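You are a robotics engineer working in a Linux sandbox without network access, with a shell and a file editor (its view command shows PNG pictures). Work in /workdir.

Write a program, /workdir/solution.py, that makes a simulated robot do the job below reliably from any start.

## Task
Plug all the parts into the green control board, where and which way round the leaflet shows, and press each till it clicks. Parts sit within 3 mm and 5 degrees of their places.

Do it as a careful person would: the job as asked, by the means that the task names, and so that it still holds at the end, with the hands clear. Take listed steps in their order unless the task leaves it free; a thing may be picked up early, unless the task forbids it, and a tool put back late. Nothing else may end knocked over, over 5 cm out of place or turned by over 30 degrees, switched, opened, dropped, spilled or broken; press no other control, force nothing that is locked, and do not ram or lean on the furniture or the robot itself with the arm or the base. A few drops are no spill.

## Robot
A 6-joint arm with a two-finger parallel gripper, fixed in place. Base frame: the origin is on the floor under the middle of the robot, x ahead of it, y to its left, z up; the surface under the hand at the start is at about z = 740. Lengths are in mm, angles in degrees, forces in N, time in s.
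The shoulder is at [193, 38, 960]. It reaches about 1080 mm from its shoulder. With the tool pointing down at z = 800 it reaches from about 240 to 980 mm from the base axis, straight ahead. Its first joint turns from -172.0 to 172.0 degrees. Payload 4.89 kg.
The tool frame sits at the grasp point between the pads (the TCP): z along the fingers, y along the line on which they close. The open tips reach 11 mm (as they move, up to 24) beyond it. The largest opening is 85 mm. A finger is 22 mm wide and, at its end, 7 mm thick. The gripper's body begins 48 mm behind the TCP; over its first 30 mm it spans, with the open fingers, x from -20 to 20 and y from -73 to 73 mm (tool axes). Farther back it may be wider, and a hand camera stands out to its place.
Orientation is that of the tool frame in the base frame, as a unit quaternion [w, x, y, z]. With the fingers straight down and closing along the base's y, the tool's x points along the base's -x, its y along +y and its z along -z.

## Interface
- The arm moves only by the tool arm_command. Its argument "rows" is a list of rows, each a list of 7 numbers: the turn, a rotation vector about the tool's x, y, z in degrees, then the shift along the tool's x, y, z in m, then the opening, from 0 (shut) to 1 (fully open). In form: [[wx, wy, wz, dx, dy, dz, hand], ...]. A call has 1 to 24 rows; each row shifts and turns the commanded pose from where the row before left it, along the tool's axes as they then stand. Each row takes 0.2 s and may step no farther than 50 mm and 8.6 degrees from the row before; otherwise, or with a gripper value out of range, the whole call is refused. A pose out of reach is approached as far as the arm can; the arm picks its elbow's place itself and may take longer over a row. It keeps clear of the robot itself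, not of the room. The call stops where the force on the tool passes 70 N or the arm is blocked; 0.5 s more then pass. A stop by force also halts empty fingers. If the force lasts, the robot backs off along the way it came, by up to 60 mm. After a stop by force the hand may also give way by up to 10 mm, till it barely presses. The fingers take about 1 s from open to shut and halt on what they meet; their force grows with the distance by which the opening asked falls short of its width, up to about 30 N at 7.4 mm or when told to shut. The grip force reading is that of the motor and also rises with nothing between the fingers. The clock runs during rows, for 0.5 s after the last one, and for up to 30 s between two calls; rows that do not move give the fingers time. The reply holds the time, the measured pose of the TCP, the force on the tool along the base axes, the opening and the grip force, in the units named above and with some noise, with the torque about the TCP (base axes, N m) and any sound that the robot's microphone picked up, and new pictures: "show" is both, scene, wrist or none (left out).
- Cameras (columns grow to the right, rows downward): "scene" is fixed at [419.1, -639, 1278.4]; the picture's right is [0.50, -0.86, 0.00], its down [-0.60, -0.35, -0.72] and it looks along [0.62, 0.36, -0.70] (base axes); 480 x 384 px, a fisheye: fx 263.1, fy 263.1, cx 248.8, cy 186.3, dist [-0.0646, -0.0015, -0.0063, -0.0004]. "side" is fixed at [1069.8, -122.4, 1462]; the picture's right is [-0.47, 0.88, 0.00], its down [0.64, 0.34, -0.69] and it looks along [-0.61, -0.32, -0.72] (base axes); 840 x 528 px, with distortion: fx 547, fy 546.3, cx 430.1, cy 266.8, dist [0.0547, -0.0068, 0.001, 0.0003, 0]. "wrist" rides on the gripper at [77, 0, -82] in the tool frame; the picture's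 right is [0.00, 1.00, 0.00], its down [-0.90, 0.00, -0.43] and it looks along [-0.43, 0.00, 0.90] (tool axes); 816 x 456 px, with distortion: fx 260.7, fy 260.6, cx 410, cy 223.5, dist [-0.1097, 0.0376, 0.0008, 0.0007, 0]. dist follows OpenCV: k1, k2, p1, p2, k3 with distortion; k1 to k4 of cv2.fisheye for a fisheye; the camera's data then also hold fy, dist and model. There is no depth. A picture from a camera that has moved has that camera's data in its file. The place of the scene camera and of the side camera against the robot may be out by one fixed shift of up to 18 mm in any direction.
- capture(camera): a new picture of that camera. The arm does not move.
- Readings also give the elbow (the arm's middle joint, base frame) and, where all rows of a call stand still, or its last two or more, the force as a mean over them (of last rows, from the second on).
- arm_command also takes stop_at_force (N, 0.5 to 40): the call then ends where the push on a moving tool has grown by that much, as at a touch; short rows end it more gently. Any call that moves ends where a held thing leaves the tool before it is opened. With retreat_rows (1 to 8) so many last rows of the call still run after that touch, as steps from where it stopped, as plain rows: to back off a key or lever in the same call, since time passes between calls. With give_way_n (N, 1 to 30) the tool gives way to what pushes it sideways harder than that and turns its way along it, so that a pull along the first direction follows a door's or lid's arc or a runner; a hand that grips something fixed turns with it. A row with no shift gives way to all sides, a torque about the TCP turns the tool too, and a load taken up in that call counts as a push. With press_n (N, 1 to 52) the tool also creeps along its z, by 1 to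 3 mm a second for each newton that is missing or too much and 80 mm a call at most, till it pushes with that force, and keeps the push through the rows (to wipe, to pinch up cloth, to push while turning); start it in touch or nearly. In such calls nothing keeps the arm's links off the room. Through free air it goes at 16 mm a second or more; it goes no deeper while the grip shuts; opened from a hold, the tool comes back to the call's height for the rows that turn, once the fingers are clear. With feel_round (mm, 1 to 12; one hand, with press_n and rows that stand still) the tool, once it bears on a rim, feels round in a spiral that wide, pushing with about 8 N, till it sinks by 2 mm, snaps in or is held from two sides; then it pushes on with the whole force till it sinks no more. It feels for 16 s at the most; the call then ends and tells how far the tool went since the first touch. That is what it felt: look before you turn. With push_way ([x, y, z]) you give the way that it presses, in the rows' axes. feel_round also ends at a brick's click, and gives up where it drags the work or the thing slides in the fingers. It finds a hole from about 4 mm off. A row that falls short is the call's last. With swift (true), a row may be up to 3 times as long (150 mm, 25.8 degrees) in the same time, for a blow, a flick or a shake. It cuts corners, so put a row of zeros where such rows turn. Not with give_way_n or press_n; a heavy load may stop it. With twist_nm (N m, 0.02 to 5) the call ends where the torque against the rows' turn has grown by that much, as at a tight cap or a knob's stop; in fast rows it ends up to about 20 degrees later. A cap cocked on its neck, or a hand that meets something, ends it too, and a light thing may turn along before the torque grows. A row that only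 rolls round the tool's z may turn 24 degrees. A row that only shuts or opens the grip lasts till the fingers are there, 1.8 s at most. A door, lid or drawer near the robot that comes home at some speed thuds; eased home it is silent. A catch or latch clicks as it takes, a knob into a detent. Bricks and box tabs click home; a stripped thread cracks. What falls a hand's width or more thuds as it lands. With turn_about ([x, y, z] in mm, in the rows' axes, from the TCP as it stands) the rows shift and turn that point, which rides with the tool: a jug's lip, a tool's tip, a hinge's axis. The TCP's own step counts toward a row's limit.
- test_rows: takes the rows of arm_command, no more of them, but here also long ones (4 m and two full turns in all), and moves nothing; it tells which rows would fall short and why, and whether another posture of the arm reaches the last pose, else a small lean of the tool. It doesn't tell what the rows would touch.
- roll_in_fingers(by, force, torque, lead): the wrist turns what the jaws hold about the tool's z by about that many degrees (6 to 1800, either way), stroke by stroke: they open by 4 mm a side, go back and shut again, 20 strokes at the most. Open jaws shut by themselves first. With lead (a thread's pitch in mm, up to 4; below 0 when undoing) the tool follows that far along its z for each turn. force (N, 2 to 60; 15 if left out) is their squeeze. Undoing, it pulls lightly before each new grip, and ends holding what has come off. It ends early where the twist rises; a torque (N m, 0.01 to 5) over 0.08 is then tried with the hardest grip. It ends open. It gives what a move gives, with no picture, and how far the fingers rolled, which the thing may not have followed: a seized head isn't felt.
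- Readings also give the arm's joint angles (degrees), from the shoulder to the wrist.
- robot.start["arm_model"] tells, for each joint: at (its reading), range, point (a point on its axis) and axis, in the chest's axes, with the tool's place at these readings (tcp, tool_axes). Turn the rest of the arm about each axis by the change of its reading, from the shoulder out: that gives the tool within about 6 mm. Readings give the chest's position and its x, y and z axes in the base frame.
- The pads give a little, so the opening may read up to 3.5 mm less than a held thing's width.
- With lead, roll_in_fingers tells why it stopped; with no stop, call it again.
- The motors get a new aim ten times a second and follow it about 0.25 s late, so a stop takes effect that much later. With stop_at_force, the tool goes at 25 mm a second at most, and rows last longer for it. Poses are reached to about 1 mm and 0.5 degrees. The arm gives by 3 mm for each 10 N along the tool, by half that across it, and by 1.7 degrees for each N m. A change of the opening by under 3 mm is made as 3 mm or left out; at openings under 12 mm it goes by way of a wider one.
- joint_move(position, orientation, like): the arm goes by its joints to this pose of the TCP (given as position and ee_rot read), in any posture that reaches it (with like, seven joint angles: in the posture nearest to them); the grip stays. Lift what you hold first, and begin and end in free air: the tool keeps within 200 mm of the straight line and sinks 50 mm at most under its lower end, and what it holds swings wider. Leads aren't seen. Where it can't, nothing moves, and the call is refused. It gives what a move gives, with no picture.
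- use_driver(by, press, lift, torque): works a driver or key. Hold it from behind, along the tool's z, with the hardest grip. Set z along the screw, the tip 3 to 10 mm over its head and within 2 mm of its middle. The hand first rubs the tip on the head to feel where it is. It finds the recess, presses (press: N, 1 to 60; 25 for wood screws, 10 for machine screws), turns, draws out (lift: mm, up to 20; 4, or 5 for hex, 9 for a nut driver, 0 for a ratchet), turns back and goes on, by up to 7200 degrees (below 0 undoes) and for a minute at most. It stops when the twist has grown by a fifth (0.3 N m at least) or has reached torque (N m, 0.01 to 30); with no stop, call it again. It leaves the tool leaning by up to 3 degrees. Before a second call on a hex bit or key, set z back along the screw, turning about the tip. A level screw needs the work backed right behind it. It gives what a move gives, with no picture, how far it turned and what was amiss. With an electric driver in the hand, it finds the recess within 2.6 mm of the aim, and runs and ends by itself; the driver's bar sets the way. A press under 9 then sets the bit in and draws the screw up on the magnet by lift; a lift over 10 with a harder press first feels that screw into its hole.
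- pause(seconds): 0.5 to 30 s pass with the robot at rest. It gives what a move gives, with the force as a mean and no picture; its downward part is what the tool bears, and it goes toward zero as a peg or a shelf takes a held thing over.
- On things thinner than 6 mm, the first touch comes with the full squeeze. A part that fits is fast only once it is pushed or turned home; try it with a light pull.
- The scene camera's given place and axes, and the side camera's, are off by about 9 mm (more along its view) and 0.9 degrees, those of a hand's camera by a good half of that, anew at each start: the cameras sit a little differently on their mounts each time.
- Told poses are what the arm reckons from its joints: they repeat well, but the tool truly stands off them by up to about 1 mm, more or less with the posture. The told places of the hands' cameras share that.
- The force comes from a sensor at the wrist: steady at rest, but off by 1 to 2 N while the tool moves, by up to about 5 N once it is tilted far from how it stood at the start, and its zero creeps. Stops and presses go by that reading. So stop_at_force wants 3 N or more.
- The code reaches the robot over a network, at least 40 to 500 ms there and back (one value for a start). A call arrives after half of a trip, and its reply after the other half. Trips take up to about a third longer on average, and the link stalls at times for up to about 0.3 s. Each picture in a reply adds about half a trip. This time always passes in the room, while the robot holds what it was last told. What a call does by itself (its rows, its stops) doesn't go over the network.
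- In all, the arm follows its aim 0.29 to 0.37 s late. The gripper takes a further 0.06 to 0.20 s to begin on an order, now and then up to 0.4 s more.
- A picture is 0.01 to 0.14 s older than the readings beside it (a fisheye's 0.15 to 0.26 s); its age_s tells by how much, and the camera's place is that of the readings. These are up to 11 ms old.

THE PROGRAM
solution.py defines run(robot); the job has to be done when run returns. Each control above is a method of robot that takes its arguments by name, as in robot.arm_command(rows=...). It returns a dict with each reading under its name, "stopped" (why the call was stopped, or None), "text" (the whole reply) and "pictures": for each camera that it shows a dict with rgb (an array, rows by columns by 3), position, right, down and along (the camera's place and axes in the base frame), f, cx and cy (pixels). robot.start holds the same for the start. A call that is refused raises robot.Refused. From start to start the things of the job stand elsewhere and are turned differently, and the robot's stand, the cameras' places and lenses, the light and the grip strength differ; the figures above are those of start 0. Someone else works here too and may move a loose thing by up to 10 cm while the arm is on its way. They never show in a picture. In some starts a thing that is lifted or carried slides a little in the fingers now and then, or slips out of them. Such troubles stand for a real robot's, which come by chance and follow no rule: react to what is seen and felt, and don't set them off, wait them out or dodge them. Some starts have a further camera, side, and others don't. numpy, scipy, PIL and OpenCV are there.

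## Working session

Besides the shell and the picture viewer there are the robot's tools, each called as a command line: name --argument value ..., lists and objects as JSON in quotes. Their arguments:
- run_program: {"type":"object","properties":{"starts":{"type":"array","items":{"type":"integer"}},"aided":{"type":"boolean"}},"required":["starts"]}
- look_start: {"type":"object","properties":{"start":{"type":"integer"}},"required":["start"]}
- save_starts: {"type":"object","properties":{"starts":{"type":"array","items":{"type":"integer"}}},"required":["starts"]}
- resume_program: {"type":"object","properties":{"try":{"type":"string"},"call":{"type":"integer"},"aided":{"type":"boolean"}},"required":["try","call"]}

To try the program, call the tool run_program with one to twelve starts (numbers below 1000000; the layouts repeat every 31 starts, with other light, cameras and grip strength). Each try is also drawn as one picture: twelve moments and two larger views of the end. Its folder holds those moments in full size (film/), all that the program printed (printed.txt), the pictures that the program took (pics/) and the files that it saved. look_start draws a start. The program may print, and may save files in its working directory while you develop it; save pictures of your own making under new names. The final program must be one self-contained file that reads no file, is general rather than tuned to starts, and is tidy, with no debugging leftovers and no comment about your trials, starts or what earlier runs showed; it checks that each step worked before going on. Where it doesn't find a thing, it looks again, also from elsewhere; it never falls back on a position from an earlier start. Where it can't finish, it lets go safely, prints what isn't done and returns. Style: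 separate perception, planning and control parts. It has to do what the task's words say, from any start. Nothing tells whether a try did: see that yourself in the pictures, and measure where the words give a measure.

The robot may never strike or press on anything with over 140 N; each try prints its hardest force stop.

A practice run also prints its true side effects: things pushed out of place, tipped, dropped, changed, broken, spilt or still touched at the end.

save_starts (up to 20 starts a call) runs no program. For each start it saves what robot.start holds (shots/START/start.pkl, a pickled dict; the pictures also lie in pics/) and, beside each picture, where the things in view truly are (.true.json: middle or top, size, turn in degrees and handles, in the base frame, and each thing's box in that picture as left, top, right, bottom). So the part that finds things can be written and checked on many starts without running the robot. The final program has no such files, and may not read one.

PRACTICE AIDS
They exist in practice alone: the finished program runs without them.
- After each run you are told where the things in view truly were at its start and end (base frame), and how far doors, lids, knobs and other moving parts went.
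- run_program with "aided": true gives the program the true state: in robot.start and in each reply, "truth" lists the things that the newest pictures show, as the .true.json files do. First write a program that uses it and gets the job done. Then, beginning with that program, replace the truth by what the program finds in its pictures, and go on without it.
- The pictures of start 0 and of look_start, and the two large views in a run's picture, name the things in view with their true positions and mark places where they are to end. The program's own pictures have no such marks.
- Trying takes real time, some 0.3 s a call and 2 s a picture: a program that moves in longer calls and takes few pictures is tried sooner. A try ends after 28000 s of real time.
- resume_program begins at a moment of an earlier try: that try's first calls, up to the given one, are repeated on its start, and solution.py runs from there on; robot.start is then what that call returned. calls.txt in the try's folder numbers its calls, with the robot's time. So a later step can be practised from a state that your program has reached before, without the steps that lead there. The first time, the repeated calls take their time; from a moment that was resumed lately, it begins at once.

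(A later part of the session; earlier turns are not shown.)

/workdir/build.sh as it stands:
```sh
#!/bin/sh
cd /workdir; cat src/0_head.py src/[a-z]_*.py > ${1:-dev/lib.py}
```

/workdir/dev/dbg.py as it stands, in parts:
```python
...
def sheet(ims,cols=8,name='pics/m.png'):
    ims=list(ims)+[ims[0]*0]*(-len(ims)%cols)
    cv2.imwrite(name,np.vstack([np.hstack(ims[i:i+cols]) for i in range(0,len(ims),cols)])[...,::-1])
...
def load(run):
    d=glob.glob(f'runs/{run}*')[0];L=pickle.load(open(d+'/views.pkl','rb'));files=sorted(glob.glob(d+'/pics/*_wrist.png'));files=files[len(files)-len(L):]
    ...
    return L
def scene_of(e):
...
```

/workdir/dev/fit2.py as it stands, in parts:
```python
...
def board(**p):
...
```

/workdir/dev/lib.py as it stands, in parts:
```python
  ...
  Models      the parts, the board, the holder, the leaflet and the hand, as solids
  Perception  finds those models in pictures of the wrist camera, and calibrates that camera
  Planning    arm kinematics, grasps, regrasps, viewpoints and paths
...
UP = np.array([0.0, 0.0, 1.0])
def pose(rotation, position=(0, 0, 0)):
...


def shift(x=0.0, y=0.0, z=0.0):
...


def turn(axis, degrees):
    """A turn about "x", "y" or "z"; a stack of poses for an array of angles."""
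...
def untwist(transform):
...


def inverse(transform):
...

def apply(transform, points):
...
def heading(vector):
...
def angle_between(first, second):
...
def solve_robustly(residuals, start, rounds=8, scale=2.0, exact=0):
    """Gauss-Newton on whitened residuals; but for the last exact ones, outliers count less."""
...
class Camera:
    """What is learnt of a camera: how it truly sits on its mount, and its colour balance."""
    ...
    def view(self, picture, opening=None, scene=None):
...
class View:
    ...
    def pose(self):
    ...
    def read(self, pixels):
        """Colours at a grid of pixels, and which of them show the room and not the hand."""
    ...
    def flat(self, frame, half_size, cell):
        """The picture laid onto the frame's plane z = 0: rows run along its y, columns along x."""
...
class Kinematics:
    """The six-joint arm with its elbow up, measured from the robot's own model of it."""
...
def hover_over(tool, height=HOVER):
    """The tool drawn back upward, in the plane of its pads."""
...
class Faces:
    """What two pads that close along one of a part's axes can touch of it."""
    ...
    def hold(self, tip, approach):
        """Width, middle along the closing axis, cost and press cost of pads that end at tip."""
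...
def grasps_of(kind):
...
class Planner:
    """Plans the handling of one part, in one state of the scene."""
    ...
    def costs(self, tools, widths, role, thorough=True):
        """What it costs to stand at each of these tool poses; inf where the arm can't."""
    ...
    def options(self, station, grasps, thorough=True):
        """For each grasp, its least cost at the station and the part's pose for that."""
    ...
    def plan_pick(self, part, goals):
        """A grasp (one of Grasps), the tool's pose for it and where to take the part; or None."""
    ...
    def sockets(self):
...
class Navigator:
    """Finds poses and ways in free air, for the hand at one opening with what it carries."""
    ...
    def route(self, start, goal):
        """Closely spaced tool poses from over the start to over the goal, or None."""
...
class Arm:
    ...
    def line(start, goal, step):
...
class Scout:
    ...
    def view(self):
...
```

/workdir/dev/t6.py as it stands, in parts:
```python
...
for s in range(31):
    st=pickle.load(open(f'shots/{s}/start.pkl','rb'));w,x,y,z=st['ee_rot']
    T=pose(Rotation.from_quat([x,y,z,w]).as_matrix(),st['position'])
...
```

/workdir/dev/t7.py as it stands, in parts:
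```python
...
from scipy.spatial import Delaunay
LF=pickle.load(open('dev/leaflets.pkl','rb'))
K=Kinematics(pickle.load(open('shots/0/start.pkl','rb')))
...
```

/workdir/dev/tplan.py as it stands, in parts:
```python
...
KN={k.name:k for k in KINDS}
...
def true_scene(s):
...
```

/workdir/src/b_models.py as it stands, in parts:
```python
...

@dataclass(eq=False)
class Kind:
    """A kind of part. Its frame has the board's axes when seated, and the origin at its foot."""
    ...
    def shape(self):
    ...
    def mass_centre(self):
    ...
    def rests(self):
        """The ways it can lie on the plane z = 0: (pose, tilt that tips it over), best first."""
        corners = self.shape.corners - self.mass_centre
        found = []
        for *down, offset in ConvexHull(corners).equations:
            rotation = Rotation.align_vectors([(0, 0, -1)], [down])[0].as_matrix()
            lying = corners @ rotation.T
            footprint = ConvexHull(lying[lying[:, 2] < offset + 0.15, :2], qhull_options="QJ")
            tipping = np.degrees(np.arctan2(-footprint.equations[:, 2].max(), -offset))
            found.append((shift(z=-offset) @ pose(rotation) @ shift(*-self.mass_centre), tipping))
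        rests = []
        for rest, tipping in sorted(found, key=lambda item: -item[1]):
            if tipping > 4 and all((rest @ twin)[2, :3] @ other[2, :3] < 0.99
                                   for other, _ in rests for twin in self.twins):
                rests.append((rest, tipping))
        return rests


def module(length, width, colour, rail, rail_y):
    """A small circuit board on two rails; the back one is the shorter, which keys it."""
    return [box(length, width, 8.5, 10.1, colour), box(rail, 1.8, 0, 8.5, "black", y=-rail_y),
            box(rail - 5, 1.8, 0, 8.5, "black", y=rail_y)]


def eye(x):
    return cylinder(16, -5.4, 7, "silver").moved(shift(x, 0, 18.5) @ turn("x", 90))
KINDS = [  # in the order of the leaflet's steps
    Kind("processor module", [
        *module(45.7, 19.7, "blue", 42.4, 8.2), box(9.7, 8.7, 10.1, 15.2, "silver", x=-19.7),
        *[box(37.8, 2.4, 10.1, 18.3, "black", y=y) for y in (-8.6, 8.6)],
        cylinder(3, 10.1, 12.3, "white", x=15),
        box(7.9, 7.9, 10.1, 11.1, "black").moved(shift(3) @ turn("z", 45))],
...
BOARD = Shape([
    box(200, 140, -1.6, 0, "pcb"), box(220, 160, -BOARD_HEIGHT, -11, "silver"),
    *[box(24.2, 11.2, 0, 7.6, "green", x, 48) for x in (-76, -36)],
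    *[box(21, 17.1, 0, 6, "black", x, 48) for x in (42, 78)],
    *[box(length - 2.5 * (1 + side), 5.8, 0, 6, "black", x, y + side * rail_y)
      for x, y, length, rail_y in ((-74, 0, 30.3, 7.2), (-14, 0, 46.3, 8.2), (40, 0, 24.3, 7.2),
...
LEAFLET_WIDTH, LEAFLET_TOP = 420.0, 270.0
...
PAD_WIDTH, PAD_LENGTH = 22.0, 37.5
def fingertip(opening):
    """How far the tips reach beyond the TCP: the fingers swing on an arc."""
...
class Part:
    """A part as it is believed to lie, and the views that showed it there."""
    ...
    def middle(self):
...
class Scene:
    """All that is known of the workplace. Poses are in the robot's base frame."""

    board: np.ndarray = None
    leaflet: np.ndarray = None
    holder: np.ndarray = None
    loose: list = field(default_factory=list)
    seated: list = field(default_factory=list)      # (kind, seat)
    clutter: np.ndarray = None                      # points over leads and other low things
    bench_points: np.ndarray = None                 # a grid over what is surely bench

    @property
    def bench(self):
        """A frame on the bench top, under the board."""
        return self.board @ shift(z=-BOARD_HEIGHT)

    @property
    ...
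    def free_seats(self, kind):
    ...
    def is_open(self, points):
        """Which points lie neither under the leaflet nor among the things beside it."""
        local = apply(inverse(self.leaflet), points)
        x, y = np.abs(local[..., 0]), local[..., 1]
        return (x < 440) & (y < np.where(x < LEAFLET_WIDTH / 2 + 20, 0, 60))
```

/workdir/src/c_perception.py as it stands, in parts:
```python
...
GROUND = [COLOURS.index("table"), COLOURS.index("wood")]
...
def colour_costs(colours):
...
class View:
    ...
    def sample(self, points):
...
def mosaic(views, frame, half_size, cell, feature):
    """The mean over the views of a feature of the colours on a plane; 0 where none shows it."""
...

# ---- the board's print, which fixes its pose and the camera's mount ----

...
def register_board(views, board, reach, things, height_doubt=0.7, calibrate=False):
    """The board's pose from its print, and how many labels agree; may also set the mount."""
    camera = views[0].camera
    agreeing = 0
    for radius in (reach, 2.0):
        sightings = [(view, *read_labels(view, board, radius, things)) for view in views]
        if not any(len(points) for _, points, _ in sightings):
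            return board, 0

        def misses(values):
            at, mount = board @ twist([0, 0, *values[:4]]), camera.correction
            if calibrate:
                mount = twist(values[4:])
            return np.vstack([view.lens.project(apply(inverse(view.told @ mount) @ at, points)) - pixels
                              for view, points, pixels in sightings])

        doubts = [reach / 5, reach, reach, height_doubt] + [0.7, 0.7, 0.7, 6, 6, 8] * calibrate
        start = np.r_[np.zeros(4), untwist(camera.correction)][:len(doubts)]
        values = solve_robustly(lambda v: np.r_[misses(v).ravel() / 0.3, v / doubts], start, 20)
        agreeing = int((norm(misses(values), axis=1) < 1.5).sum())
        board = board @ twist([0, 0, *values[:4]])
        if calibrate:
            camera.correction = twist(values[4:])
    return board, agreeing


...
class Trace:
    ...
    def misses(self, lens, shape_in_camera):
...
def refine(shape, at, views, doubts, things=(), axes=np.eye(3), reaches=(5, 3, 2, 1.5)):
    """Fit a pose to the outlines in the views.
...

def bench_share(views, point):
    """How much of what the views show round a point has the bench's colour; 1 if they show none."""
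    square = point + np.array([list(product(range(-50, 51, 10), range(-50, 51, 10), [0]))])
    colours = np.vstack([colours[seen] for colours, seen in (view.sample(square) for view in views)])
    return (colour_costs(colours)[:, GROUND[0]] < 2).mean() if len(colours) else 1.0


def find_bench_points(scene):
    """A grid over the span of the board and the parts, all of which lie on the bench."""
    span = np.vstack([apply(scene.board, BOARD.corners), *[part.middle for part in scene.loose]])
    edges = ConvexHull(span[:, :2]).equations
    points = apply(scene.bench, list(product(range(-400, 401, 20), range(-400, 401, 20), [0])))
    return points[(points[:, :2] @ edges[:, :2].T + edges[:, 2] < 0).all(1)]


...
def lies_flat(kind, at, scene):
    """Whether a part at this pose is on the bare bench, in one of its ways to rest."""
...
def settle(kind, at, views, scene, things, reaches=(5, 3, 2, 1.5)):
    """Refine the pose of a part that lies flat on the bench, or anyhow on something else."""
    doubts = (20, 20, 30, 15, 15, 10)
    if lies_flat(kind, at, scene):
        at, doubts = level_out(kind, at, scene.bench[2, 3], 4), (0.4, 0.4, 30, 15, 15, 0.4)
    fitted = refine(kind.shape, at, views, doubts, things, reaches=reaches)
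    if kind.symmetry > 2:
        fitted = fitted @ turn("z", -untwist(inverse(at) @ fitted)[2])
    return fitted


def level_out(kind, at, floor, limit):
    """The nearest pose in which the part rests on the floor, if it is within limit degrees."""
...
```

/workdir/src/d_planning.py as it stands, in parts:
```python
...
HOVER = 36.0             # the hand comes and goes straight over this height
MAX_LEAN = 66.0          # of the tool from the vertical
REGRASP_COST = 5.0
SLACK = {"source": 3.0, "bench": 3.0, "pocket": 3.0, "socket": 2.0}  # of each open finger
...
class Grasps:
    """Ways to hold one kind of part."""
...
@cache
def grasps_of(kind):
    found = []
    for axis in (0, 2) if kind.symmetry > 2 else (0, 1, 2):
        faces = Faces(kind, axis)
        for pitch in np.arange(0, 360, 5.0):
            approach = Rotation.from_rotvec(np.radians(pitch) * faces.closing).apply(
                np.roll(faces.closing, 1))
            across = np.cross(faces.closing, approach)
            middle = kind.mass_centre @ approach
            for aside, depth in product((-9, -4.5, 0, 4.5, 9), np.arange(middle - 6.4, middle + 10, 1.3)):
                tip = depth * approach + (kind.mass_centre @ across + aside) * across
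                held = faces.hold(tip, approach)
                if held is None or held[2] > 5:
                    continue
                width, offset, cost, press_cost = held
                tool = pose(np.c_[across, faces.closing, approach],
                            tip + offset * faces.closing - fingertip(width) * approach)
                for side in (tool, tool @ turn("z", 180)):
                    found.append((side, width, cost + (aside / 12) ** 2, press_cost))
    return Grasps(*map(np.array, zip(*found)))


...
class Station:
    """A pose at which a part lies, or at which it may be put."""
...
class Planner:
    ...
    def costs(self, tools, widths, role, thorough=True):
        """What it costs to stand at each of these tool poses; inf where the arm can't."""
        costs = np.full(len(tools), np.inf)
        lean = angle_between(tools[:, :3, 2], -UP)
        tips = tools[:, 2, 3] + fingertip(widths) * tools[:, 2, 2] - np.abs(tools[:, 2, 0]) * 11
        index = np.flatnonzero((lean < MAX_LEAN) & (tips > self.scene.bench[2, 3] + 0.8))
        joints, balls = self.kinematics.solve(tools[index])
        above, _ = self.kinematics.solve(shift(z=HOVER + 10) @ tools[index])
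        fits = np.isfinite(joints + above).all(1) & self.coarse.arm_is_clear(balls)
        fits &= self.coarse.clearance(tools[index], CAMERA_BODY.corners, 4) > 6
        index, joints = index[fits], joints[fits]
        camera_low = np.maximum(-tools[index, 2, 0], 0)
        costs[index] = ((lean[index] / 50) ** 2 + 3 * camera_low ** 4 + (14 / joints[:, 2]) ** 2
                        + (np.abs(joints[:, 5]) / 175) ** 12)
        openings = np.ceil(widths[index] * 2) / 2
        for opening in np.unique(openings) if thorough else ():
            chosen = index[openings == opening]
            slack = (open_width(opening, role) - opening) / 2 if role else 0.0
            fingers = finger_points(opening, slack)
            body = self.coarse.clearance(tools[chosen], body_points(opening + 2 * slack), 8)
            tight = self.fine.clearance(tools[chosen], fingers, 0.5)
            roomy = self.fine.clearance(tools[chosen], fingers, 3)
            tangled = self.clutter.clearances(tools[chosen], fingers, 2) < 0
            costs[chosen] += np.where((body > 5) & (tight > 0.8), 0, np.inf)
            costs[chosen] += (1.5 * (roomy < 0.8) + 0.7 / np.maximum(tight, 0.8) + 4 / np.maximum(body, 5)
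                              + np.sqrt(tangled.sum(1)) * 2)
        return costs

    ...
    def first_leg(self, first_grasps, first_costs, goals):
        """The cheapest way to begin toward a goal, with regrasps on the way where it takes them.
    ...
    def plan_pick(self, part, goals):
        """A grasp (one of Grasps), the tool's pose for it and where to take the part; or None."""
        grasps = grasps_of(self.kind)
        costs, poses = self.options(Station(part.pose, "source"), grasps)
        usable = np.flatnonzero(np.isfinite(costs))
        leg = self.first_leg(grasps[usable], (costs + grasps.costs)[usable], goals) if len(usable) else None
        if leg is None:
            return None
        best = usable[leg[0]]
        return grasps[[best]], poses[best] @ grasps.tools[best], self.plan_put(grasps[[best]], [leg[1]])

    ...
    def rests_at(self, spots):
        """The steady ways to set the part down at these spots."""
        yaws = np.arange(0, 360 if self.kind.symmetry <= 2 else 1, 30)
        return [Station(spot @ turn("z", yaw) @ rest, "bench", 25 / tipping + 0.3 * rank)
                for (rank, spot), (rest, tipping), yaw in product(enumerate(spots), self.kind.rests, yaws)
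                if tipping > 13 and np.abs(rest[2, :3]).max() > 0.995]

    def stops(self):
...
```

```bash
cd /workdir && cat > dev/v6.py <<'E'
from dbg import *
LF=pickle.load(open('dev/leaflets.pkl','rb'))
ims=[];allp=[]
for s in range(31):
    sc,T=true_scene(s);lf=LF[s][0]
    st=pickle.load(open(f'shots/{s}/start.pkl','rb'))
    name='side' if 'side' in st['pictures'] else 'scene'
    v=Camera().view(st['pictures'][name],None)
    fr=lf@shift(0,-280,0);fr[2,3]=740
    im,seen=v.flat(fr,(600,420),5.0);im=((im/255.).clip(0,1)**.7*255).astype(np.uint8).copy();im[~seen]=0
    P=apply(inverse(lf),[p.middle for p in sc.loose]);allp.append(P)
    for p in apply(inverse(fr),[p.middle for p in sc.loose]): cv2.circle(im,(int(p[0]/5+120),int(p[1]/5+84)),2,(255,0,255),-1)
    im=im[::-1].copy();cv2.putText(im,str(s),(3,12),0,.45,(255,255,0),1);ims.append(im)
    b=apply(inverse(lf),sc.board[:3,3]);Q=P-b
    print(s,'x',P[:,0].min().round(),P[:,0].max().round(),'y',P[:,1].min().round(),P[:,1].max().round(),'board',b[:2].round(),'yaw',round(heading(lf[:3,0])),'r',norm(Q[:,:2],axis=1).max().round())
sheet(ims,6)
E
python3 dev/v6.py
```

```text
0 x -248.0 224.0 y -366.0 -29.0 board [ -60. -132.] yaw 176 r 347.0
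1 x -182.0 240.0 y -378.0 -45.0 board [   6. -180.] yaw 176 r 260.0
2 x -318.0 120.0 y -425.0 -61.0 board [ -81. -195.] yaw -36 r 275.0
3 x -186.0 219.0 y -371.0 -72.0 board [  15. -141.] yaw -93 r 281.0
4 x -247.0 209.0 y -419.0 -76.0 board [ -48. -198.] yaw 177 r 277.0
5 x -229.0 226.0 y -385.0 -41.0 board [ -18. -195.] yaw -179 r 291.0
6 x -291.0 177.0 y -342.0 -12.0 board [ -75. -126.] yaw -174 r 300.0
7 x -257.0 198.0 y -391.0 -64.0 board [ -39. -159.] yaw -178 r 265.0
8 x -185.0 252.0 y -416.0 -58.0 board [ -27. -207.] yaw 174 r 295.0
9 x -294.0 139.0 y -451.0 -127.0 board [ -99. -189.] yaw -172 r 319.0
10 x -239.0 201.0 y -376.0 -44.0 board [ -18. -141.] yaw -85 r 292.0
11 x -257.0 190.0 y -406.0 -97.0 board [ -60. -153.] yaw -180 r 334.0
12 x -238.0 193.0 y -411.0 -59.0 board [ -45. -189.] yaw 174 r 285.0
13 x -316.0 118.0 y -401.0 -104.0 board [-120. -165.] yaw -85 r 285.0
14 x -222.0 272.0 y -385.0 -41.0 board [ -15. -165.] yaw 178 r 361.0
15 x -239.0 213.0 y -364.0 -22.0 board [ -48. -171.] yaw 180 r 295.0
16 x -308.0 111.0 y -353.0 -60.0 board [ -99. -138.] yaw -176 r 263.0
17 x -233.0 242.0 y -343.0 -91.0 board [  42. -126.] yaw 180 r 275.0
18 x -241.0 214.0 y -373.0 -33.0 board [  -3. -144.] yaw -179 r 301.0
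19 x -246.0 183.0 y -393.0 -54.0 board [ -24. -180.] yaw -178 r 283.0
20 x -164.0 263.0 y -418.0 -107.0 board [   6. -201.] yaw -94 r 284.0
21 x -258.0 158.0 y -389.0 -47.0 board [ -54. -177.] yaw -174 r 262.0
22 x -208.0 223.0 y -384.0 -53.0 board [   0. -171.] yaw -96 r 267.0
23 x -194.0 252.0 y -411.0 -79.0 board [   3. -204.] yaw 176 r 265.0
24 x -311.0 156.0 y -385.0 -73.0 board [ -69. -201.] yaw -178 r 278.0
25 x -195.0 230.0 y -359.0 -35.0 board [  18. -153.] yaw -179 r 264.0
26 x -305.0 168.0 y -368.0 -56.0 board [ -12. -126.] yaw -86 r 338.0
27 x -183.0 216.0 y -412.0 -109.0 board [  -3. -165.] yaw 172 r 278.0
28 x -211.0 253.0 y -367.0 -34.0 board [ -42. -156.] yaw -92 r 306.0
29 x -273.0 225.0 y -360.0 -38.0 board [ -81. -156.] yaw -178 r 316.0
30 x -229.0 117.0 y -423.0 -85.0 board [ -39. -207.] yaw 177 r 288.0
```

View /workdir/pics/m.png

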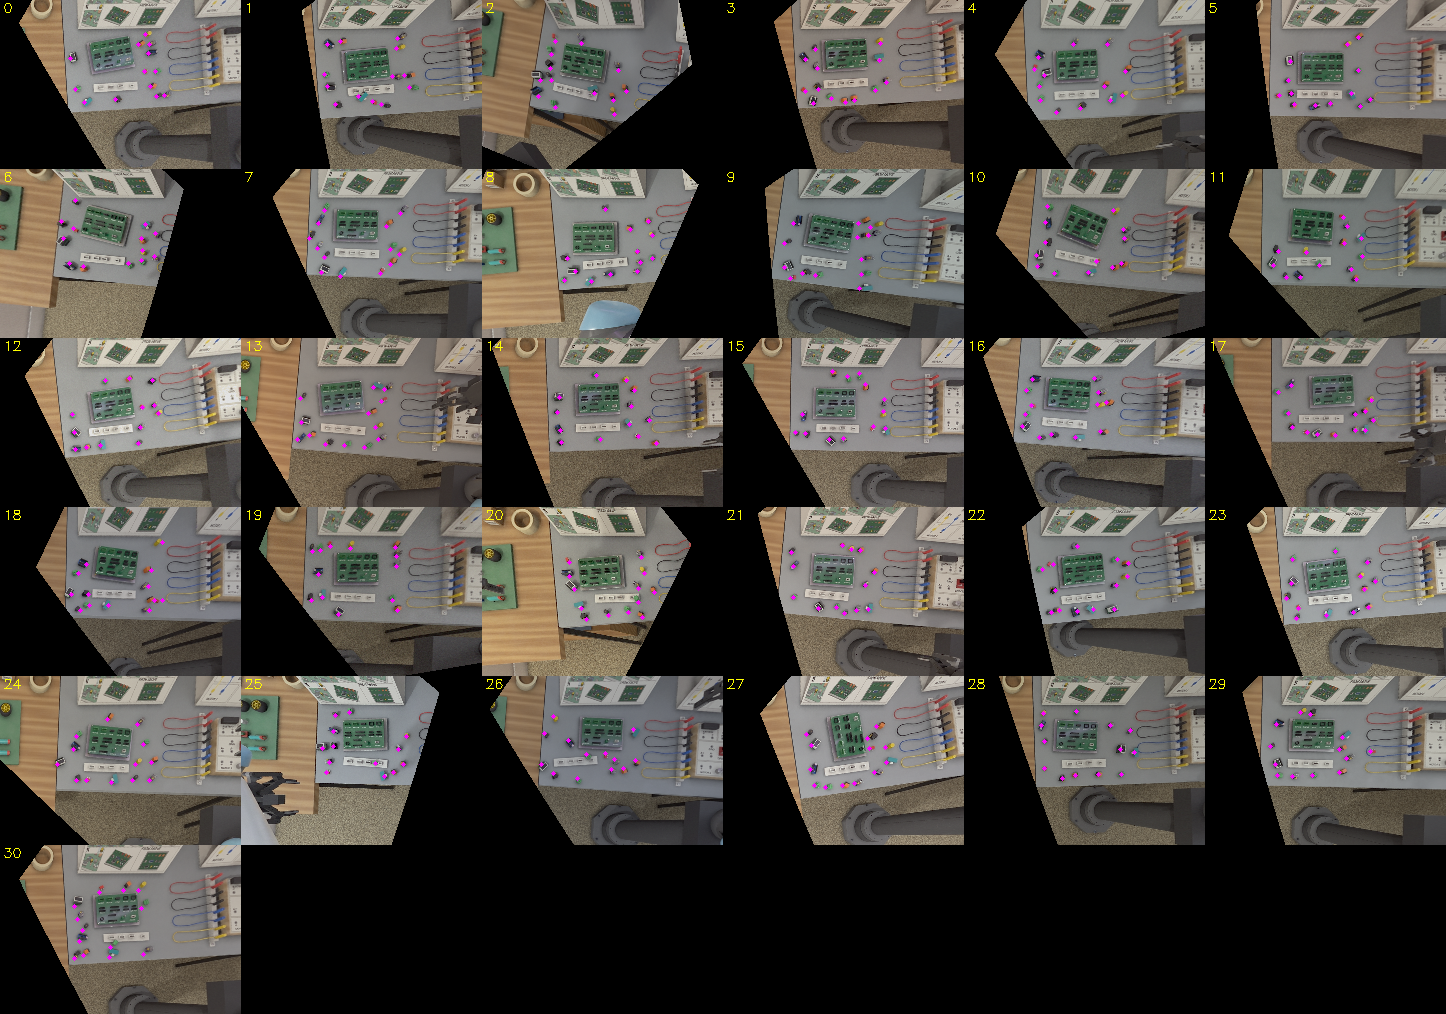

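```bash
cd /workdir && cat > dev/t7.py <<'E'
from dbg import *
from scipy.spatial import Delaunay
LF=pickle.load(open('dev/leaflets.pkl','rb'))
K=Kinematics(pickle.load(open('shots/0/start.pkl','rb')))
def desc(T): return '%s%2.0f'%('H' if T[2,0]>0 else 'L',angle_between(T[:3,2],-UP))
ONLY=os.environ.get('ONLY')
def scene(s):
    sc,T=true_scene(s);sc.leaflet,sc.holder=LF[s];sc.clutter=np.zeros((0,3))
    hull=Delaunay(np.vstack([[p.middle[:2] for p in sc.loose],apply(sc.board,BOARD.corners)[:,:2]]))
    g=apply(sc.bench,np.array(list(product(range(-400,401,20),range(-400,401,20),[0]))));sc.bench_points=g[hull.find_simplex(g[:,:2])>=0]
    return sc
if __name__=='__main__':
  for s in map(int,sys.argv[1:]):
    t0=time.time();sc=scene(s)
    out=[];cur=shift(400,0,1050)@turn('y',180)
    for k in KINDS:
        for _ in k.seats:
            cands=[p for p in sc.loose if p.kind is k]
            if not cands: out.append(k.name[:4]+':absent');continue
            part=cands[0];txt=k.name[:4]+':'
            if ONLY and k.name[:4] not in ONLY: sc.loose.remove(part);sc.seated.append((k,sc.free_seats(k)[0]));continue
            for leg in range(4):
                P=Planner(K,sc,k,part);r=P.plan_pick(part,P.sockets())
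                if r is None: txt+='***FAIL(r=%d)'%norm(part.middle[:2]-K.base[:2]);sc.loose.remove(part);sc.seated.append((k,sc.free_seats(k)[0]));break
                g,tool,st=r;put=st.pose@g.tools[0]
                c1=P.costs(tool[None],g.widths,'source')[0];c2=P.options(st,g)[0][0]
                txt+='%s%s>%s%s'%('xyz'[np.abs(g.tools[0][:3,1]).argmax()],desc(tool),desc(put),'' if st.role=='socket' else '['+st.role+']')
                if c1+c2+g.costs[0]>7.5: txt+='(%.1f,%.1f,%.1f)'%(c1,g.costs[0],c2)
                if Navigator(K,sc,g.widths[0]+20).route(cur,hover_over(tool)) is None: txt+='!R1'
                sc.loose.remove(part)
                if Navigator(K,sc,g.widths[0],apply(inverse(g.tools[0]),k.shape.corners)).route(hover_over(tool),hover_over(put)) is None: txt+='!R2'
                cur=hover_over(put)
                if st.role=='socket': sc.seated.append((k,st.seat));break
                part=Part(k,st.pose);sc.loose.append(part)
            out.append(txt)
    print(s,' '.join(out),round(time.time()-t0),flush=True)
E
cat > dev/t11.py <<'E'
from t7 import *
k=KN['radio module'];g=grasps_of(k);print(len(g.costs))
for r,t in k.rests: print(r[2,:3],round(t))
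side=[r for r,t in k.rests if r[2,1]>.9][0];up=[r for r,t in k.rests if r[2,2]>.9][0]
F=Faces(k,0)
rows=[]
for pitch in np.arange(0,360,5.):
    approach=Rotation.from_rotvec(np.radians(pitch)*F.closing).apply(np.roll(F.closing,1));across=np.cross(F.closing,approach);middle=k.mass_centre@approach
    l1=angle_between(side[:3,:3]@approach,-UP);l2=angle_between(up[:3,:3]@approach,-UP)
    if max(l1,l2)>70: continue
    best=[]
    for aside,depth in product(np.arange(-13.5,14,1.5),np.arange(middle-9,middle+10,.65)):
        tip=depth*approach+(k.mass_centre@across+aside)*across
        h=F.hold(tip,approach)
        if h is None: continue
        c=np.array([tip+11*across,tip-11*across]);z1=apply(side,c)[:,2].min();z2=apply(up,c)[:,2].min()
        if min(z1,z2)>0.8: best.append((h[2],aside,depth-middle,z1,z2))
    print(round(l1),round(l2),np.array(sorted(best)[:2]).round(1).tolist())
E
python3 dev/t11.py
```

```text
14378
[0. 0. 1.] 37
[-0.39  0.   -0.92] 25
[0. 1. 0.] 14
[ 0. -1.  0.] 14
[ 0.99  0.   -0.12] 10
[-0.89  0.   -0.45] 6
[-0.88 -0.15  0.45] 4
25 65 [[1.4, -1.5, 2.7, 1.0, 0.9], [1.6, -3.0, 2.1, 1.0, 2.6]]
30 60 [[1.9, -1.5, 1.4, 1.3, 1.8], [2.4, -3.0, 0.8, 1.1, 3.4]]
35 55 [[2.0, 0.0, 1.4, 1.3, 0.9], [2.4, -1.5, 0.8, 0.9, 2.5]]
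40 50 [[2.6, 0.0, 0.8, 1.1, 1.8], [3.2, 0.0, 0.1, 1.6, 2.2]]
45 45 [[2.2, 1.5, 1.4, 1.0, 0.9], [2.6, 1.5, 0.8, 1.5, 1.3]]
50 40 [[3.2, 1.5, 0.7, 1.0, 2.1], [3.2, 3.0, 0.7, 2.1, 1.1]]
55 35 [[1.9, 3.0, 2.0, 1.0, 1.0], [2.4, 3.0, 1.4, 1.4, 1.5]]
60 30 [[2.1, 4.5, 2.0, 2.1, 1.2], [2.8, 3.0, 1.4, 1.1, 2.5]]
65 25 [[1.2, 4.5, 3.3, 1.4, 1.1], [1.6, 6.0, 2.7, 3.1, 1.1]]
70 20 [[0.7, 4.5, 4.6, 1.0, 1.0], [0.8, 4.5, 4.0, 1.3, 1.6]]
```

```bash
cd /workdir && (ONLY=radi,blad python3 dev/t7.py 0 1 2 3 4 5 6 7 8 9 10 11 12 13 14 15 > /tmp/a.txt &  ONLY=radi,blad python3 dev/t7.py 16 17 18 19 20 21 22 23 24 25 26 27 28 29 30 > /tmp/b.txt; wait); cat /tmp/a.txt /tmp/b.txt
```

```text
0 radi:xL26>H65[bench]yL 0>L 0 blad:xH 0>H 0[bench]xH65>L25(2.8,5.1,5.4) 13
1 radi:xL26>H65[bench]yL 0>L 0 blad:xL 0>L 0[bench]xH65>L25(2.8,5.1,5.4) 7
2 radi:xL26>H65[bench]yH 0>H 0 blad:xH 0>H 0[bench]xH65>L25(2.7,5.1,5.3) 7
3 radi:xL26>H65[bench]yL 0>L 0 blad:xL 0>L 0[bench]xH65>L25(2.7,5.1,5.4) 6
4 radi:xL26>H65[bench]yH 0>H 0 blad:xL 0>L 0[bench]xH65>L25(2.8,5.1,5.4) 7
5 radi:xH 1>L 0[bench]xL25>H65[bench]yH 0>H 0 blad:xL10>L10[bench]xH65>L25(2.7,5.1,5.4) 10
6 radi:xH 1>L 0[bench]xH65>L25[bench]yH 0>H 0 blad:xL 0>L 0[bench]xH65>L25(2.8,5.1,5.4) 11
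7 radi:xL 9>L10[bench]xH65>L25(2.5,1.7,5.3) blad:xH65>L25(2.7,5.1,5.4) 5
8 radi:xL26>H65[bench]yL10>L10 blad:xH 0>H 0[bench]xH65>L25(2.7,5.1,5.4) 6
9 radi:xL26>H65[bench]yH 0>H 0 blad:xH 0>H 0[bench]xH65>L25(2.7,5.1,5.4) 7
10 radi:xH 1>L 0[bench]xH65>L25[bench]yH 0>H 0 blad:***FAIL(r=626) 7
11 radi:xL26>H65[bench]yL10>L10 blad:xL 0>L 0[bench]xH65>L25(2.7,5.1,5.4) 6
12 radi:xH 1>L 0[bench]xH65>L25(2.5,1.7,5.0) blad:xH 0>H 0[bench]xH65>L25(2.7,5.1,5.4) 7
13 radi:xH61>L30[bench]yH 0>H 0 blad:xL 0>L 0[bench]xH65>L25(2.7,5.1,5.4) 7
14 radi:xL26>H65[bench]yL 5>L 5 blad:xH 0>H 0[bench]xH65>L25(2.7,5.1,5.4) 7
15 radi:xH 1>L 0[bench]xH65>L25[bench]yL 5>L 5 blad:xL 0>L 0[bench]xH65>L25(2.8,5.1,5.4) 11
16 radi:xL26>H65[bench]yL 0>L 0 blad:xH 0>H 0[bench]xH65>L25(2.7,5.1,5.4) 13
17 radi:xH 1>L 0[bench]xH65>L25(2.5,1.7,5.4) blad:xH 0>H 0[bench]xH65>L25(2.8,5.1,5.4) 7
18 radi:xL 4>L 5[bench]xH65>L25[bench]yL 5>L 5 blad:xH65>L25(2.7,5.1,5.4) 9
19 radi:xL26>H65[bench]yL 0>L 0 blad:xL 0>L 0[bench]xH65>L25(2.8,5.1,5.4) 6
20 radi:xL26>H65[bench]yL 0>L 0 blad:xH 0>H 0[bench]xH65>L25(2.7,5.1,5.4) 7
21 radi:xL41>H50[bench]yH 0>H 0 blad:xL 0>L 0[bench]xH65>L25(2.7,5.1,5.4) 6
22 radi:xH 1>L 0[bench]xL25>H65[bench]yH 0>H 0 blad:xL 0>L 0[bench]xH65>L25(2.9,5.1,5.4) 9
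23 radi:xH29>H30[bench]xH65>L25[bench]yL10>L10 blad:xH10>H10[bench]xH65>L25(2.7,5.1,5.4) 11
24 radi:xL26>H65[bench]yH 0>H 0 blad:xH65>L25(2.8,5.1,5.4) 5
25 radi:xL26>H65[bench]yL 0>L 0 blad:xH65>L25(2.8,5.1,5.4) 4
26 radi:xH 1>L 0[bench]xH65>L25[bench]yH 0>H 0 blad:xL 0>L 0[bench]xH65>L25(2.7,5.1,5.4) 11
27 radi:xL26>H65[bench]yL 0>L 0 blad:xL 0>L 0[bench]xH65>L25(2.8,5.1,5.4) 6
28 radi:xL36>H55[bench]yH 0>H 0 blad:xH 0>H 0[bench]xH65>L25(2.7,5.1,5.4) 7
29 radi:xL26>H65[bench]yH 0>H 0 blad:xH 0>H 0[bench]xH65>L25(2.7,5.1,5.4) 7
30 radi:xL26>H65[bench]yL 0>L 0 blad:xL10>L10[bench]xH65>L25(2.8,5.1,5.4) 7
```

```bash
cd /workdir && python3 - <<'E'
import re
p='src/d_planning.py';s=open(p).read()
old=s[s.index('@cache\ndef grasps_of(kind):'):s.index('@dataclass(eq=False)\nclass Station')]
new='''def tip_places(kind, approach, across):
    """Where the pads may end: on a grid round the part's middle, or just over what it rests on."""
    centre = kind.mass_centre
    tips = [centre + depth * approach + aside * across
            for aside, depth in product((-9, -4.5, 0, 4.5, 9), np.arange(-6.4, 10, 1.3))]
    for rest, _ in kind.steady_rests:
        up = rest[2, :3]
        along = np.cross(up, np.cross(approach, across))
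        if norm(along) > 0.999 and angle_between(approach, -up) < MAX_LEAN:
            height = TIP_ROOM + 0.1 + PAD_WIDTH / 2 * abs(across @ up) - apply(rest, centre)[2]
            tips += [centre + height * up + step * along for step in np.arange(-18, 18.1, 0.9)]
    return tips


@cache
def grasps_of(kind):
    found = []
    for axis in (0, 2) if kind.symmetry > 2 else (0, 1, 2):
        faces = Faces(kind, axis)
        closing = faces.closing
        for pitch in np.arange(0, 360, 5.0):
            approach = Rotation.from_rotvec(np.radians(pitch) * closing).apply(np.roll(closing, 1))
            across = np.cross(closing, approach)
            for tip in tip_places(kind, approach, across):
                tip = tip - (tip @ closing) * closing
                held = faces.hold(tip, approach)
                if held is None or held[2] > 5:
                    continue
                width, offset, cost, press_cost = held
                cost += ((tip - kind.mass_centre) @ across / 12) ** 2
                tool = pose(np.c_[across, closing, approach],
                            tip + offset * closing - fingertip(width) * approach)
                found += [(side, width, cost, press_cost) for side in (tool, tool @ turn("z", 180))]
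    return Grasps(*map(np.array, zip(*found)))


'''
s=s.replace(old,new)
s=s.replace('''MAX_LEAN = 66.0          # of the tool from the vertical
''','''MAX_LEAN = 67.0          # of the tool from the vertical
TIP_ROOM = 0.5           # the least room under the fingertips; more at a socket
''')
s=s.replace('''        tips = tools[:, 2, 3] + fingertip(widths) * tools[:, 2, 2] - np.abs(tools[:, 2, 0]) * 11
        index = np.flatnonzero((lean < MAX_LEAN) & (tips > self.scene.bench[2, 3] + 0.8))
''','''        tips = (tools[:, 2, 3] + fingertip(widths) * tools[:, 2, 2]
                - np.abs(tools[:, 2, 0]) * PAD_WIDTH / 2 - self.scene.bench[2, 3])
        index = np.flatnonzero((lean < MAX_LEAN) & (tips > TIP_ROOM))
''')
s=s.replace('''            costs[chosen] += np.where((body > 5) & (tight > 0.8), 0, np.inf)
            costs[chosen] += (1.5 * (roomy < 0.8) + 0.7 / np.maximum(tight, 0.8) + 4 / np.maximum(body, 5)
                              + np.sqrt(tangled.sum(1)) * 2)
''','''            room = TIP_ROOM + (0.6 if role == "socket" else -0.15)
            costs[chosen] += np.where((body > 5) & (tight > room), 0, np.inf)
            costs[chosen] += (1.5 * (roomy < room) + 0.7 / np.maximum(tight, 1) + 4 / np.maximum(body, 5)
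                              + np.sqrt(tangled.sum(1)) * 2)
''')
s=s.replace('''        grasps = grasps_of(self.kind)
        costs, poses = self.options(Station(part.pose, "source"), grasps)
        usable = np.flatnonzero(np.isfinite(costs))
        leg = self.first_leg(grasps[usable], (costs + grasps.costs)[usable], goals) if len(usable) else None
        if leg is None:
''','''        grasps = grasps_of(self.kind)
        costs, poses = self.options(Station(part.pose, "source"), grasps)
        usable = np.flatnonzero(np.isfinite(costs))
        if not goals or not len(usable):
            return None
        leg = self.first_leg(grasps[usable], (costs + grasps.costs)[usable], goals)
        if leg is None:
''')
s=s.replace('''                for (rank, spot), (rest, tipping), yaw in product(enumerate(spots), self.kind.rests, yaws)
                if tipping > 13 and np.abs(rest[2, :3]).max() > 0.995]
''','''                for rank, spot in enumerate(spots)
                for (rest, tipping), yaw in product(self.kind.steady_rests, yaws)]
''')
open(p,'w').write(s)
p='src/b_models.py';s=open(p).read()
s=s.replace('''        return rests


def module''','''        return rests

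    @cached_property
    def steady_rests(self):
        """Those on one of its square faces, from which it doesn't tip easily."""
        return [(rest, tipping) for rest, tipping in self.rests
                if tipping > 13 and np.abs(rest[2, :3]).max() > 0.995]


def module''')
open(p,'w').write(s)
E
./build.sh; python3 - <<'E'
import sys;sys.path.insert(0,'dev')
from dbg import *
for k in KINDS:
    t=time.time();g=grasps_of(k);print(k.name,len(g.costs),round(time.time()-t,1),[(r[2,:3].round(2).tolist(),round(t)) for r,t in k.steady_rests])
E
(python3 dev/t7.py 0 1 2 3 4 5 6 7 > /tmp/a.txt &  python3 dev/t7.py 8 9 10 11 12 13 14 15 > /tmp/b.txt; wait); cat /tmp/a.txt /tmp/b.txt | sed 's/\(proc\|moto\|disp\|buzz\|spee\):[xy][HL] *[0-9]*>[HL] *[0-9]* //g'
```

```text
processor module 27566 5.0 [([-0.0, 0.0, -1.0], 49), ([0.0, 0.0, 1.0], 42)]
motor driver 35656 5.9 [([-0.0, 0.0, -1.0], 32), ([1.0, 0.0, -0.08], 29), ([0.0, 1.0, -0.04], 28), ([0.0, 0.0, 1.0], 28), ([0.0, -1.0, -0.04], 28)]
radio module 20288 3.9 [([0.0, 0.0, 1.0], 37), ([0.0, 1.0, 0.0], 14), ([0.0, -1.0, 0.0], 14)]
relay 41214 7.6 [([-0.0, 0.0, -1.0], 36), ([0.0, 1.0, 0.0], 34), ([0.0, 0.0, 1.0], 29), ([-1.0, 0.0, 0.0], 29)]
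terminal block 38810 6.6 [([-0.0, 0.0, -1.0], 37), ([0.0, 1.0, -0.01], 27), ([0.0, 0.0, 1.0], 17), ([-1.0, 0.0, 0.0], 17)]
blade fuse 20538 4.0 [([0.0, 1.0, 0.0], 68), ([-0.0, 0.0, -1.0], 19), ([-1.0, 0.0, 0.0], 14)]
display module 40668 8.7 [([-0.0, 0.0, -1.0], 55), ([0.0, 0.0, 1.0], 45), ([0.0, 1.0, 0.0], 17), ([0.0, -1.0, 0.0], 14)]
buzzer 16418 2.9 [([-0.0, 0.0, -1.0], 52), ([0.0, 0.0, 1.0], 34)]
distance sensor 15670 4.6 [([0.0, -1.0, 0.0], 55), ([0.0, 1.0, -0.0], 40)]
speed knob 18612 3.1 [([0.0, 0.0, 1.0], 49), ([-0.0, 0.0, -1.0], 45)]
0 radi:xL31>H60[bench]yH 0>H 0 rela:xL40>H50 rela:xH45>L45(1.6,1.3,5.2) term:xH60>L30 term:xL40>H50(2.3,1.3,5.3) blad:xH60>L30(2.6,3.7,4.7) dist:xH55>L35 77
1 radi:xL26>H65[bench]yL 0>L 0 rela:xH45>L45 rela:xH55>L35 term:xL50>H40(2.9,1.7,3.4) term:xH60>L30 blad:xH55>L35(2.4,4.5,5.7) dist:xH38>L45(1.5,2.0,7.3) 17
2 radi:xL26>H65[bench]yH 0>H 0 rela:xH55>L35 rela:xH55>L35 term:xH50>L40 term:xL25>H65[bench]yL 0>L 0 blad:xH55>L35(2.4,4.5,5.7) dist:***FAIL(r=537) 39
3 radi:xL26>H65[bench]yL 0>L 0 rela:xH60>L30 rela:xH50>L40(2.2,1.0,4.3) term:xH60>L30 term:xL40>H50(2.4,1.3,5.2) blad:xL 0>L 0[bench]xH65>L25(2.8,3.1,4.1) dist:xL25>H65[pocket]yL 0>L 0 25
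4 radi:xH66>L25(3.0,1.3,4.0) rela:xH45>L45 rela:xH55>L35 term:xH55>L35 term:xL40>H50(2.1,1.3,5.3) blad:xL 0>L 0[bench]xH65>L25(2.9,3.1,4.1) dist:xL40>H50 20
5 radi:xH 1>L 0[bench]xH65>L25[bench]yH 0>H 0 rela:zL 5>L 5[bench]xH60>L30 rela:xH55>L35 term:xH45>L45(2.0,2.1,5.2) term:xH50>L40(2.2,1.1,4.3) blad:xH55>L35(2.4,4.5,5.7) dist:xH60>L30 42
6 radi:xH 1>L 0[bench]xH65>L25[bench]yH 0>H 0 rela:xL40>H50 rela:xH50>L40(2.5,1.0,4.3) term:xH60>L30 term:xH65>L25(2.5,2.3,5.0) blad:xL 0>L 0[bench]xH65>L25(3.0,3.1,4.1) dist:xL30>H60[pocket]yH 0>H 0 36
7 radi:xL 9>L10[bench]xH65>L25(2.8,1.3,4.3) rela:xH45>L45 rela:xH55>L35 term:zL10>L10[bench]xH61>L30 term:xH55>L35 blad:xH65>L25(2.8,3.1,4.1) dist:xH45>L45 22
8 radi:xL26>H65[bench]yL10>L10 rela:xH60>L30 rela:xH45>L45(1.4,1.3,5.3) term:xH65>L25 term:xL40>H50(2.2,1.3,5.3) blad:xL45>H45(2.5,5.2,6.6) dist:xL45>H45 68
9 radi:xH66>L25(3.1,1.3,4.1) rela:xH35>L55(1.5,1.3,5.1) rela:xH55>L35 term:xH65>L25 term:xH60>L30 blad:xH55>L35(2.3,4.5,5.7) dist:xL40>H50 11
10 radi:xH 1>L 0[bench]xH65>L25(2.8,1.8,5.7) rela:xL40>H50 rela:xH45>L45(1.3,1.3,5.2) term:xL 0>H 1[bench]xH66>L25 term:zL20>L20[bench]xH66>L25 blad:xL 0>L 0[bench](2.3,5.8,0.8)xH65>L25(2.8,3.1,4.2) dist:xH50>L40 48
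11 radi:xL26>H65[bench]yL10>L10 rela:xL40>H50 rela:xH60>L30 term:zL 5>L 5[bench]xH61>L30 term:xL40>H50(2.0,1.3,5.3) blad:xL 0>L 0[bench]xH65>L25(2.8,3.1,4.2) dist:xL30>H60[pocket]yL 0>L 0 31
12 radi:xH 1>L 0[bench]xH65>L25(2.8,1.3,4.1) rela:xL30>H60(1.9,2.4,5.4) rela:xH45>L45(1.6,1.3,5.2) term:xH50>L40 term:xH50>L40(2.2,1.1,4.3) blad:xH45>L45(1.7,5.2,7.3) dist:xL40>H50 21
13 radi:xH66>L25[bench]yH 0>H 0 rela:xH55>L35 rela:xH60>L30 term:xH55>L35 term:xH55>L35 blad:xL 0>L 0[bench]xH65>L25(2.8,3.1,4.1) dist:xH60>L30 20
14 radi:xL26>H65[bench]yH 5>H 5 rela:xH60>L30 rela:zH 0>H 0[bench]xH60>L30 term:xL15>L14[bench]xH66>L25 term:xH60>L30 blad:xH55>L35(2.4,4.5,5.7) disp:yH35>H35[bench]xH 0>H 0 dist:xH60>L30 61
15 radi:xH 1>L 0[bench]xH65>L25[bench]yL 5>L 5 rela:xL15>L15[bench]xH60>L30 rela:xL35>H55(2.3,1.3,5.3) term:xH45>L45(1.8,2.1,5.2) term:zL 0>L 1[bench]xH66>L25 blad:xH55>L35(2.3,4.5,5.7) dist:xH55>L35 59
```

```bash
cd /workdir && python3 - <<'E'
p='src/c_perception.py';s=open(p).read()
s=s.replace('''        values = solve_robustly(lambda v: np.r_[misses(v).ravel() / 0.3, v / doubts], start, 20)
''','''        values = solve_robustly(lambda v: np.r_[misses(v).ravel() / 0.3, v / doubts], start, 20,
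                                exact=len(doubts))
''')
s=s.replace('''    if lies_flat(kind, at, scene):
        at, doubts = level_out(kind, at, scene.bench[2, 3], 4), (0.4, 0.4, 30, 15, 15, 0.4)
    fitted = refine(kind.shape, at, views, doubts, things, reaches=reaches)
    if kind.symmetry > 2:
        fitted = fitted @ turn("z", -untwist(inverse(at) @ fitted)[2])
    return fitted
''','''    flat = lies_flat(kind, at, scene)
    if flat:
        at, doubts = level_out(kind, at, scene.bench[2, 3], 4), (0.4, 0.4, 30, 15, 15, 0.4)
    fitted = refine(kind.shape, at, views, doubts, things, reaches=reaches)
    if kind.symmetry > 2:
        fitted = fitted @ turn("z", -untwist(inverse(at) @ fitted)[2])
    return level_out(kind, fitted, scene.bench[2, 3], 4) if flat else fitted
''')
s=s.replace('''# ---- the board's print, which fixes''','''def find_bench_edges(views, scene):
    """(normal, offset, overhang) of the lines at which the bench ends.

    Parts may lie up to the overhang beyond one: farther where a wooden table adjoins the bench.
    """
    def surfaces(colours):
        bench, wood = np.moveaxis(colour_costs(colours)[..., GROUND] < 2, -1, 0)
        return np.stack([np.where(bench, -0.6, 1.0), wood], -1)

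    cell, reach = 5.0, 560
    votes = mosaic(views, scene.bench, reach, cell, surfaces).reshape(-1, 2)
    steps = np.arange(-reach, reach + 1, cell)
    grid = np.array([(x, y, 0) for y, x in product(steps, steps)])
    points = apply(scene.bench, grid)
    counted = scene.is_open(points) & (np.abs(grid) > (120, 90, 0)).any(1)
    points, votes = points[counted], votes[counted]
    normals = turn("z", np.arange(0, 360, 1.5))[:, :3, 0]
    edges = []
    for _ in range(3):
        reaches = np.int32((normals @ (points - scene.bench[:3, 3]).T + 2 * reach) / cell)
        gains = np.array([np.bincount(row, votes[:, 0], int(4 * reach / cell))[::-1].cumsum()[::-1]
                          for row in reaches])
        gains[:, :int((2 * reach + 100) / cell)] = 0
        best, first = np.unravel_index(gains.argmax(), gains.shape)
        if gains.max() * cell ** 2 < 5000:
            break
        beyond = reaches[best] >= first
        edges.append((normals[best], normals[best] @ scene.bench[:3, 3] + first * cell - 2 * reach,
                      110.0 if votes[beyond, 1].mean() > 0.5 else 10.0))
        points, votes = points[~beyond], votes[~beyond]
    return edges


# ---- the board's print, which fixes''')
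s=s.replace('''def bench_share(views, point):
    """How much of what the views show round a point has the bench's colour; 1 if they show none."""
    square = point + np.array([list(product(range(-50, 51, 10), range(-50, 51, 10), [0]))])
    colours = np.vstack([colours[seen] for colours, seen in (view.sample(square) for view in views)])
    return (colour_costs(colours)[:, GROUND[0]] < 2).mean() if len(colours) else 1.0


''','')
s=s.replace('''    """A grid over the span of the board and the parts, all of which lie on the bench."""
    span = np.vstack([apply(scene.board, BOARD.corners), *[part.middle for part in scene.loose]])
    edges = ConvexHull(span[:, :2]).equations
    points = apply(scene.bench, list(product(range(-400, 401, 20), range(-400, 401, 20), [0])))
    return points[(points[:, :2] @ edges[:, :2].T + edges[:, 2] < 0).all(1)]
''','''    """A grid over the span of the board and the parts, well away from the bench's edges."""
    span = np.vstack([apply(scene.board, BOARD.corners), *[part.middle for part in scene.loose]])
    sides = ConvexHull(span[:, :2]).equations
    points = apply(scene.bench, list(product(range(-400, 401, 15), range(-400, 401, 15), [0])))
    points = points[(points[:, :2] @ sides[:, :2].T + sides[:, 2] < 10).all(1)]
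    for normal, offset, overhang in scene.edges:
        points = points[points @ normal < offset - 55 + 0.3 * overhang]
    return points
''')
open(p,'w').write(s)
p='src/b_models.py';s=open(p).read()
s=s.replace('''    clutter: np.ndarray = None  ''','''    edges: list = field(default_factory=list)       # of the bench: (normal, offset, overhang)
    clutter: np.ndarray = None  ''')
s=s.replace('''        """Which points lie neither under the leaflet nor among the things beside it."""
        local = apply(inverse(self.leaflet), points)
        x, y = np.abs(local[..., 0]), local[..., 1]
        return (x < 440) & (y < np.where(x < LEAFLET_WIDTH / 2 + 20, 0, 60))''','''        """Which points lie over the bench, and neither under the leaflet nor among its neighbours."""
        local = apply(inverse(self.leaflet), points)
        x, y = np.abs(local[..., 0]), local[..., 1]
        is_open = (x < 440) & (y < np.where(x < LEAFLET_WIDTH / 2 + 20, 0, 60))
        for normal, offset, overhang in self.edges:
            is_open &= points @ normal < offset + overhang
        return is_open''')
open(p,'w').write(s)
E
./build.sh; ls runs; cat > dev/v7.py <<'E'
from dbg import *
ims=[]
for run in sys.argv[1:]:
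    L=load(run);e=[x for x in L if x['holder'] is not None or x is L[-1]][0];sc=scene_of(e);views=[x['view'] for x in L[:8]]
    t=time.time();sc.edges=find_bench_edges(views,sc);print(run,[(round(heading(n)),o) for n,_,o in sc.edges],time.time()-t)
    im=mosaic(views,sc.bench,560,3.0,lambda c:c);im=((im/255.).clip(0,1)**.8*255).astype(np.uint8).copy()
    for n,off,o in sc.edges:
        p=sc.bench[:3,3]+n*(off-n@sc.bench[:3,3]);d=np.cross(n,UP)*900
        q=apply(inverse(sc.bench),[p+d,p-d])[:,:2]/3+187;cv2.line(im,np.int32(q[0]),np.int32(q[1]),(255,0,0) if o<50 else (0,255,0),1)
    im=im[::-1].copy();cv2.putText(im,run,(3,12),0,.45,(255,255,0),1);ims.append(im)
sheet(ims,4)
E
python3 dev/v7.py $(for d in runs/*; do [ -f $d/views.pkl ] && basename $d; done | tail -12)
```

```text
002_start1
004_start0
005_start0
006_start0
007_start0
008_start0
009_start0
010_start1
010_start2
011_start0
012_start0
012_start3
012_start5
012_start8
013_start0
013_start3
013_start5
013_start8
010_start1 [(60, 10.0), (-3, 110.0), (88, 10.0)] 0.45976924896240234
010_start2 [(-135, 10.0), (135, 110.0), (-38, 10.0)] 0.1948680877685547
011_start0 [(66, 10.0), (0, 110.0)] 0.17032957077026367
012_start0 [(68, 10.0), (0, 110.0)] 0.202134370803833
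012_start3 [(148, 10.0), (81, 110.0), (178, 10.0)] 0.1844170093536377
012_start5 [(69, 10.0), (-2, 110.0)] 0.17997384071350098
012_start8 [(57, 10.0), (-2, 110.0), (90, 10.0)] 0.17986345291137695
013_start0 [(66, 10.0), (0, 110.0)] 0.16276812553405762
013_start3 [(150, 10.0), (78, 110.0), (178, 10.0)] 0.1674196720123291
013_start5 [(69, 10.0), (-2, 110.0)] 0.17238950729370117
013_start8 [(60, 10.0), (-2, 110.0), (90, 10.0)] 0.13909912109375
```

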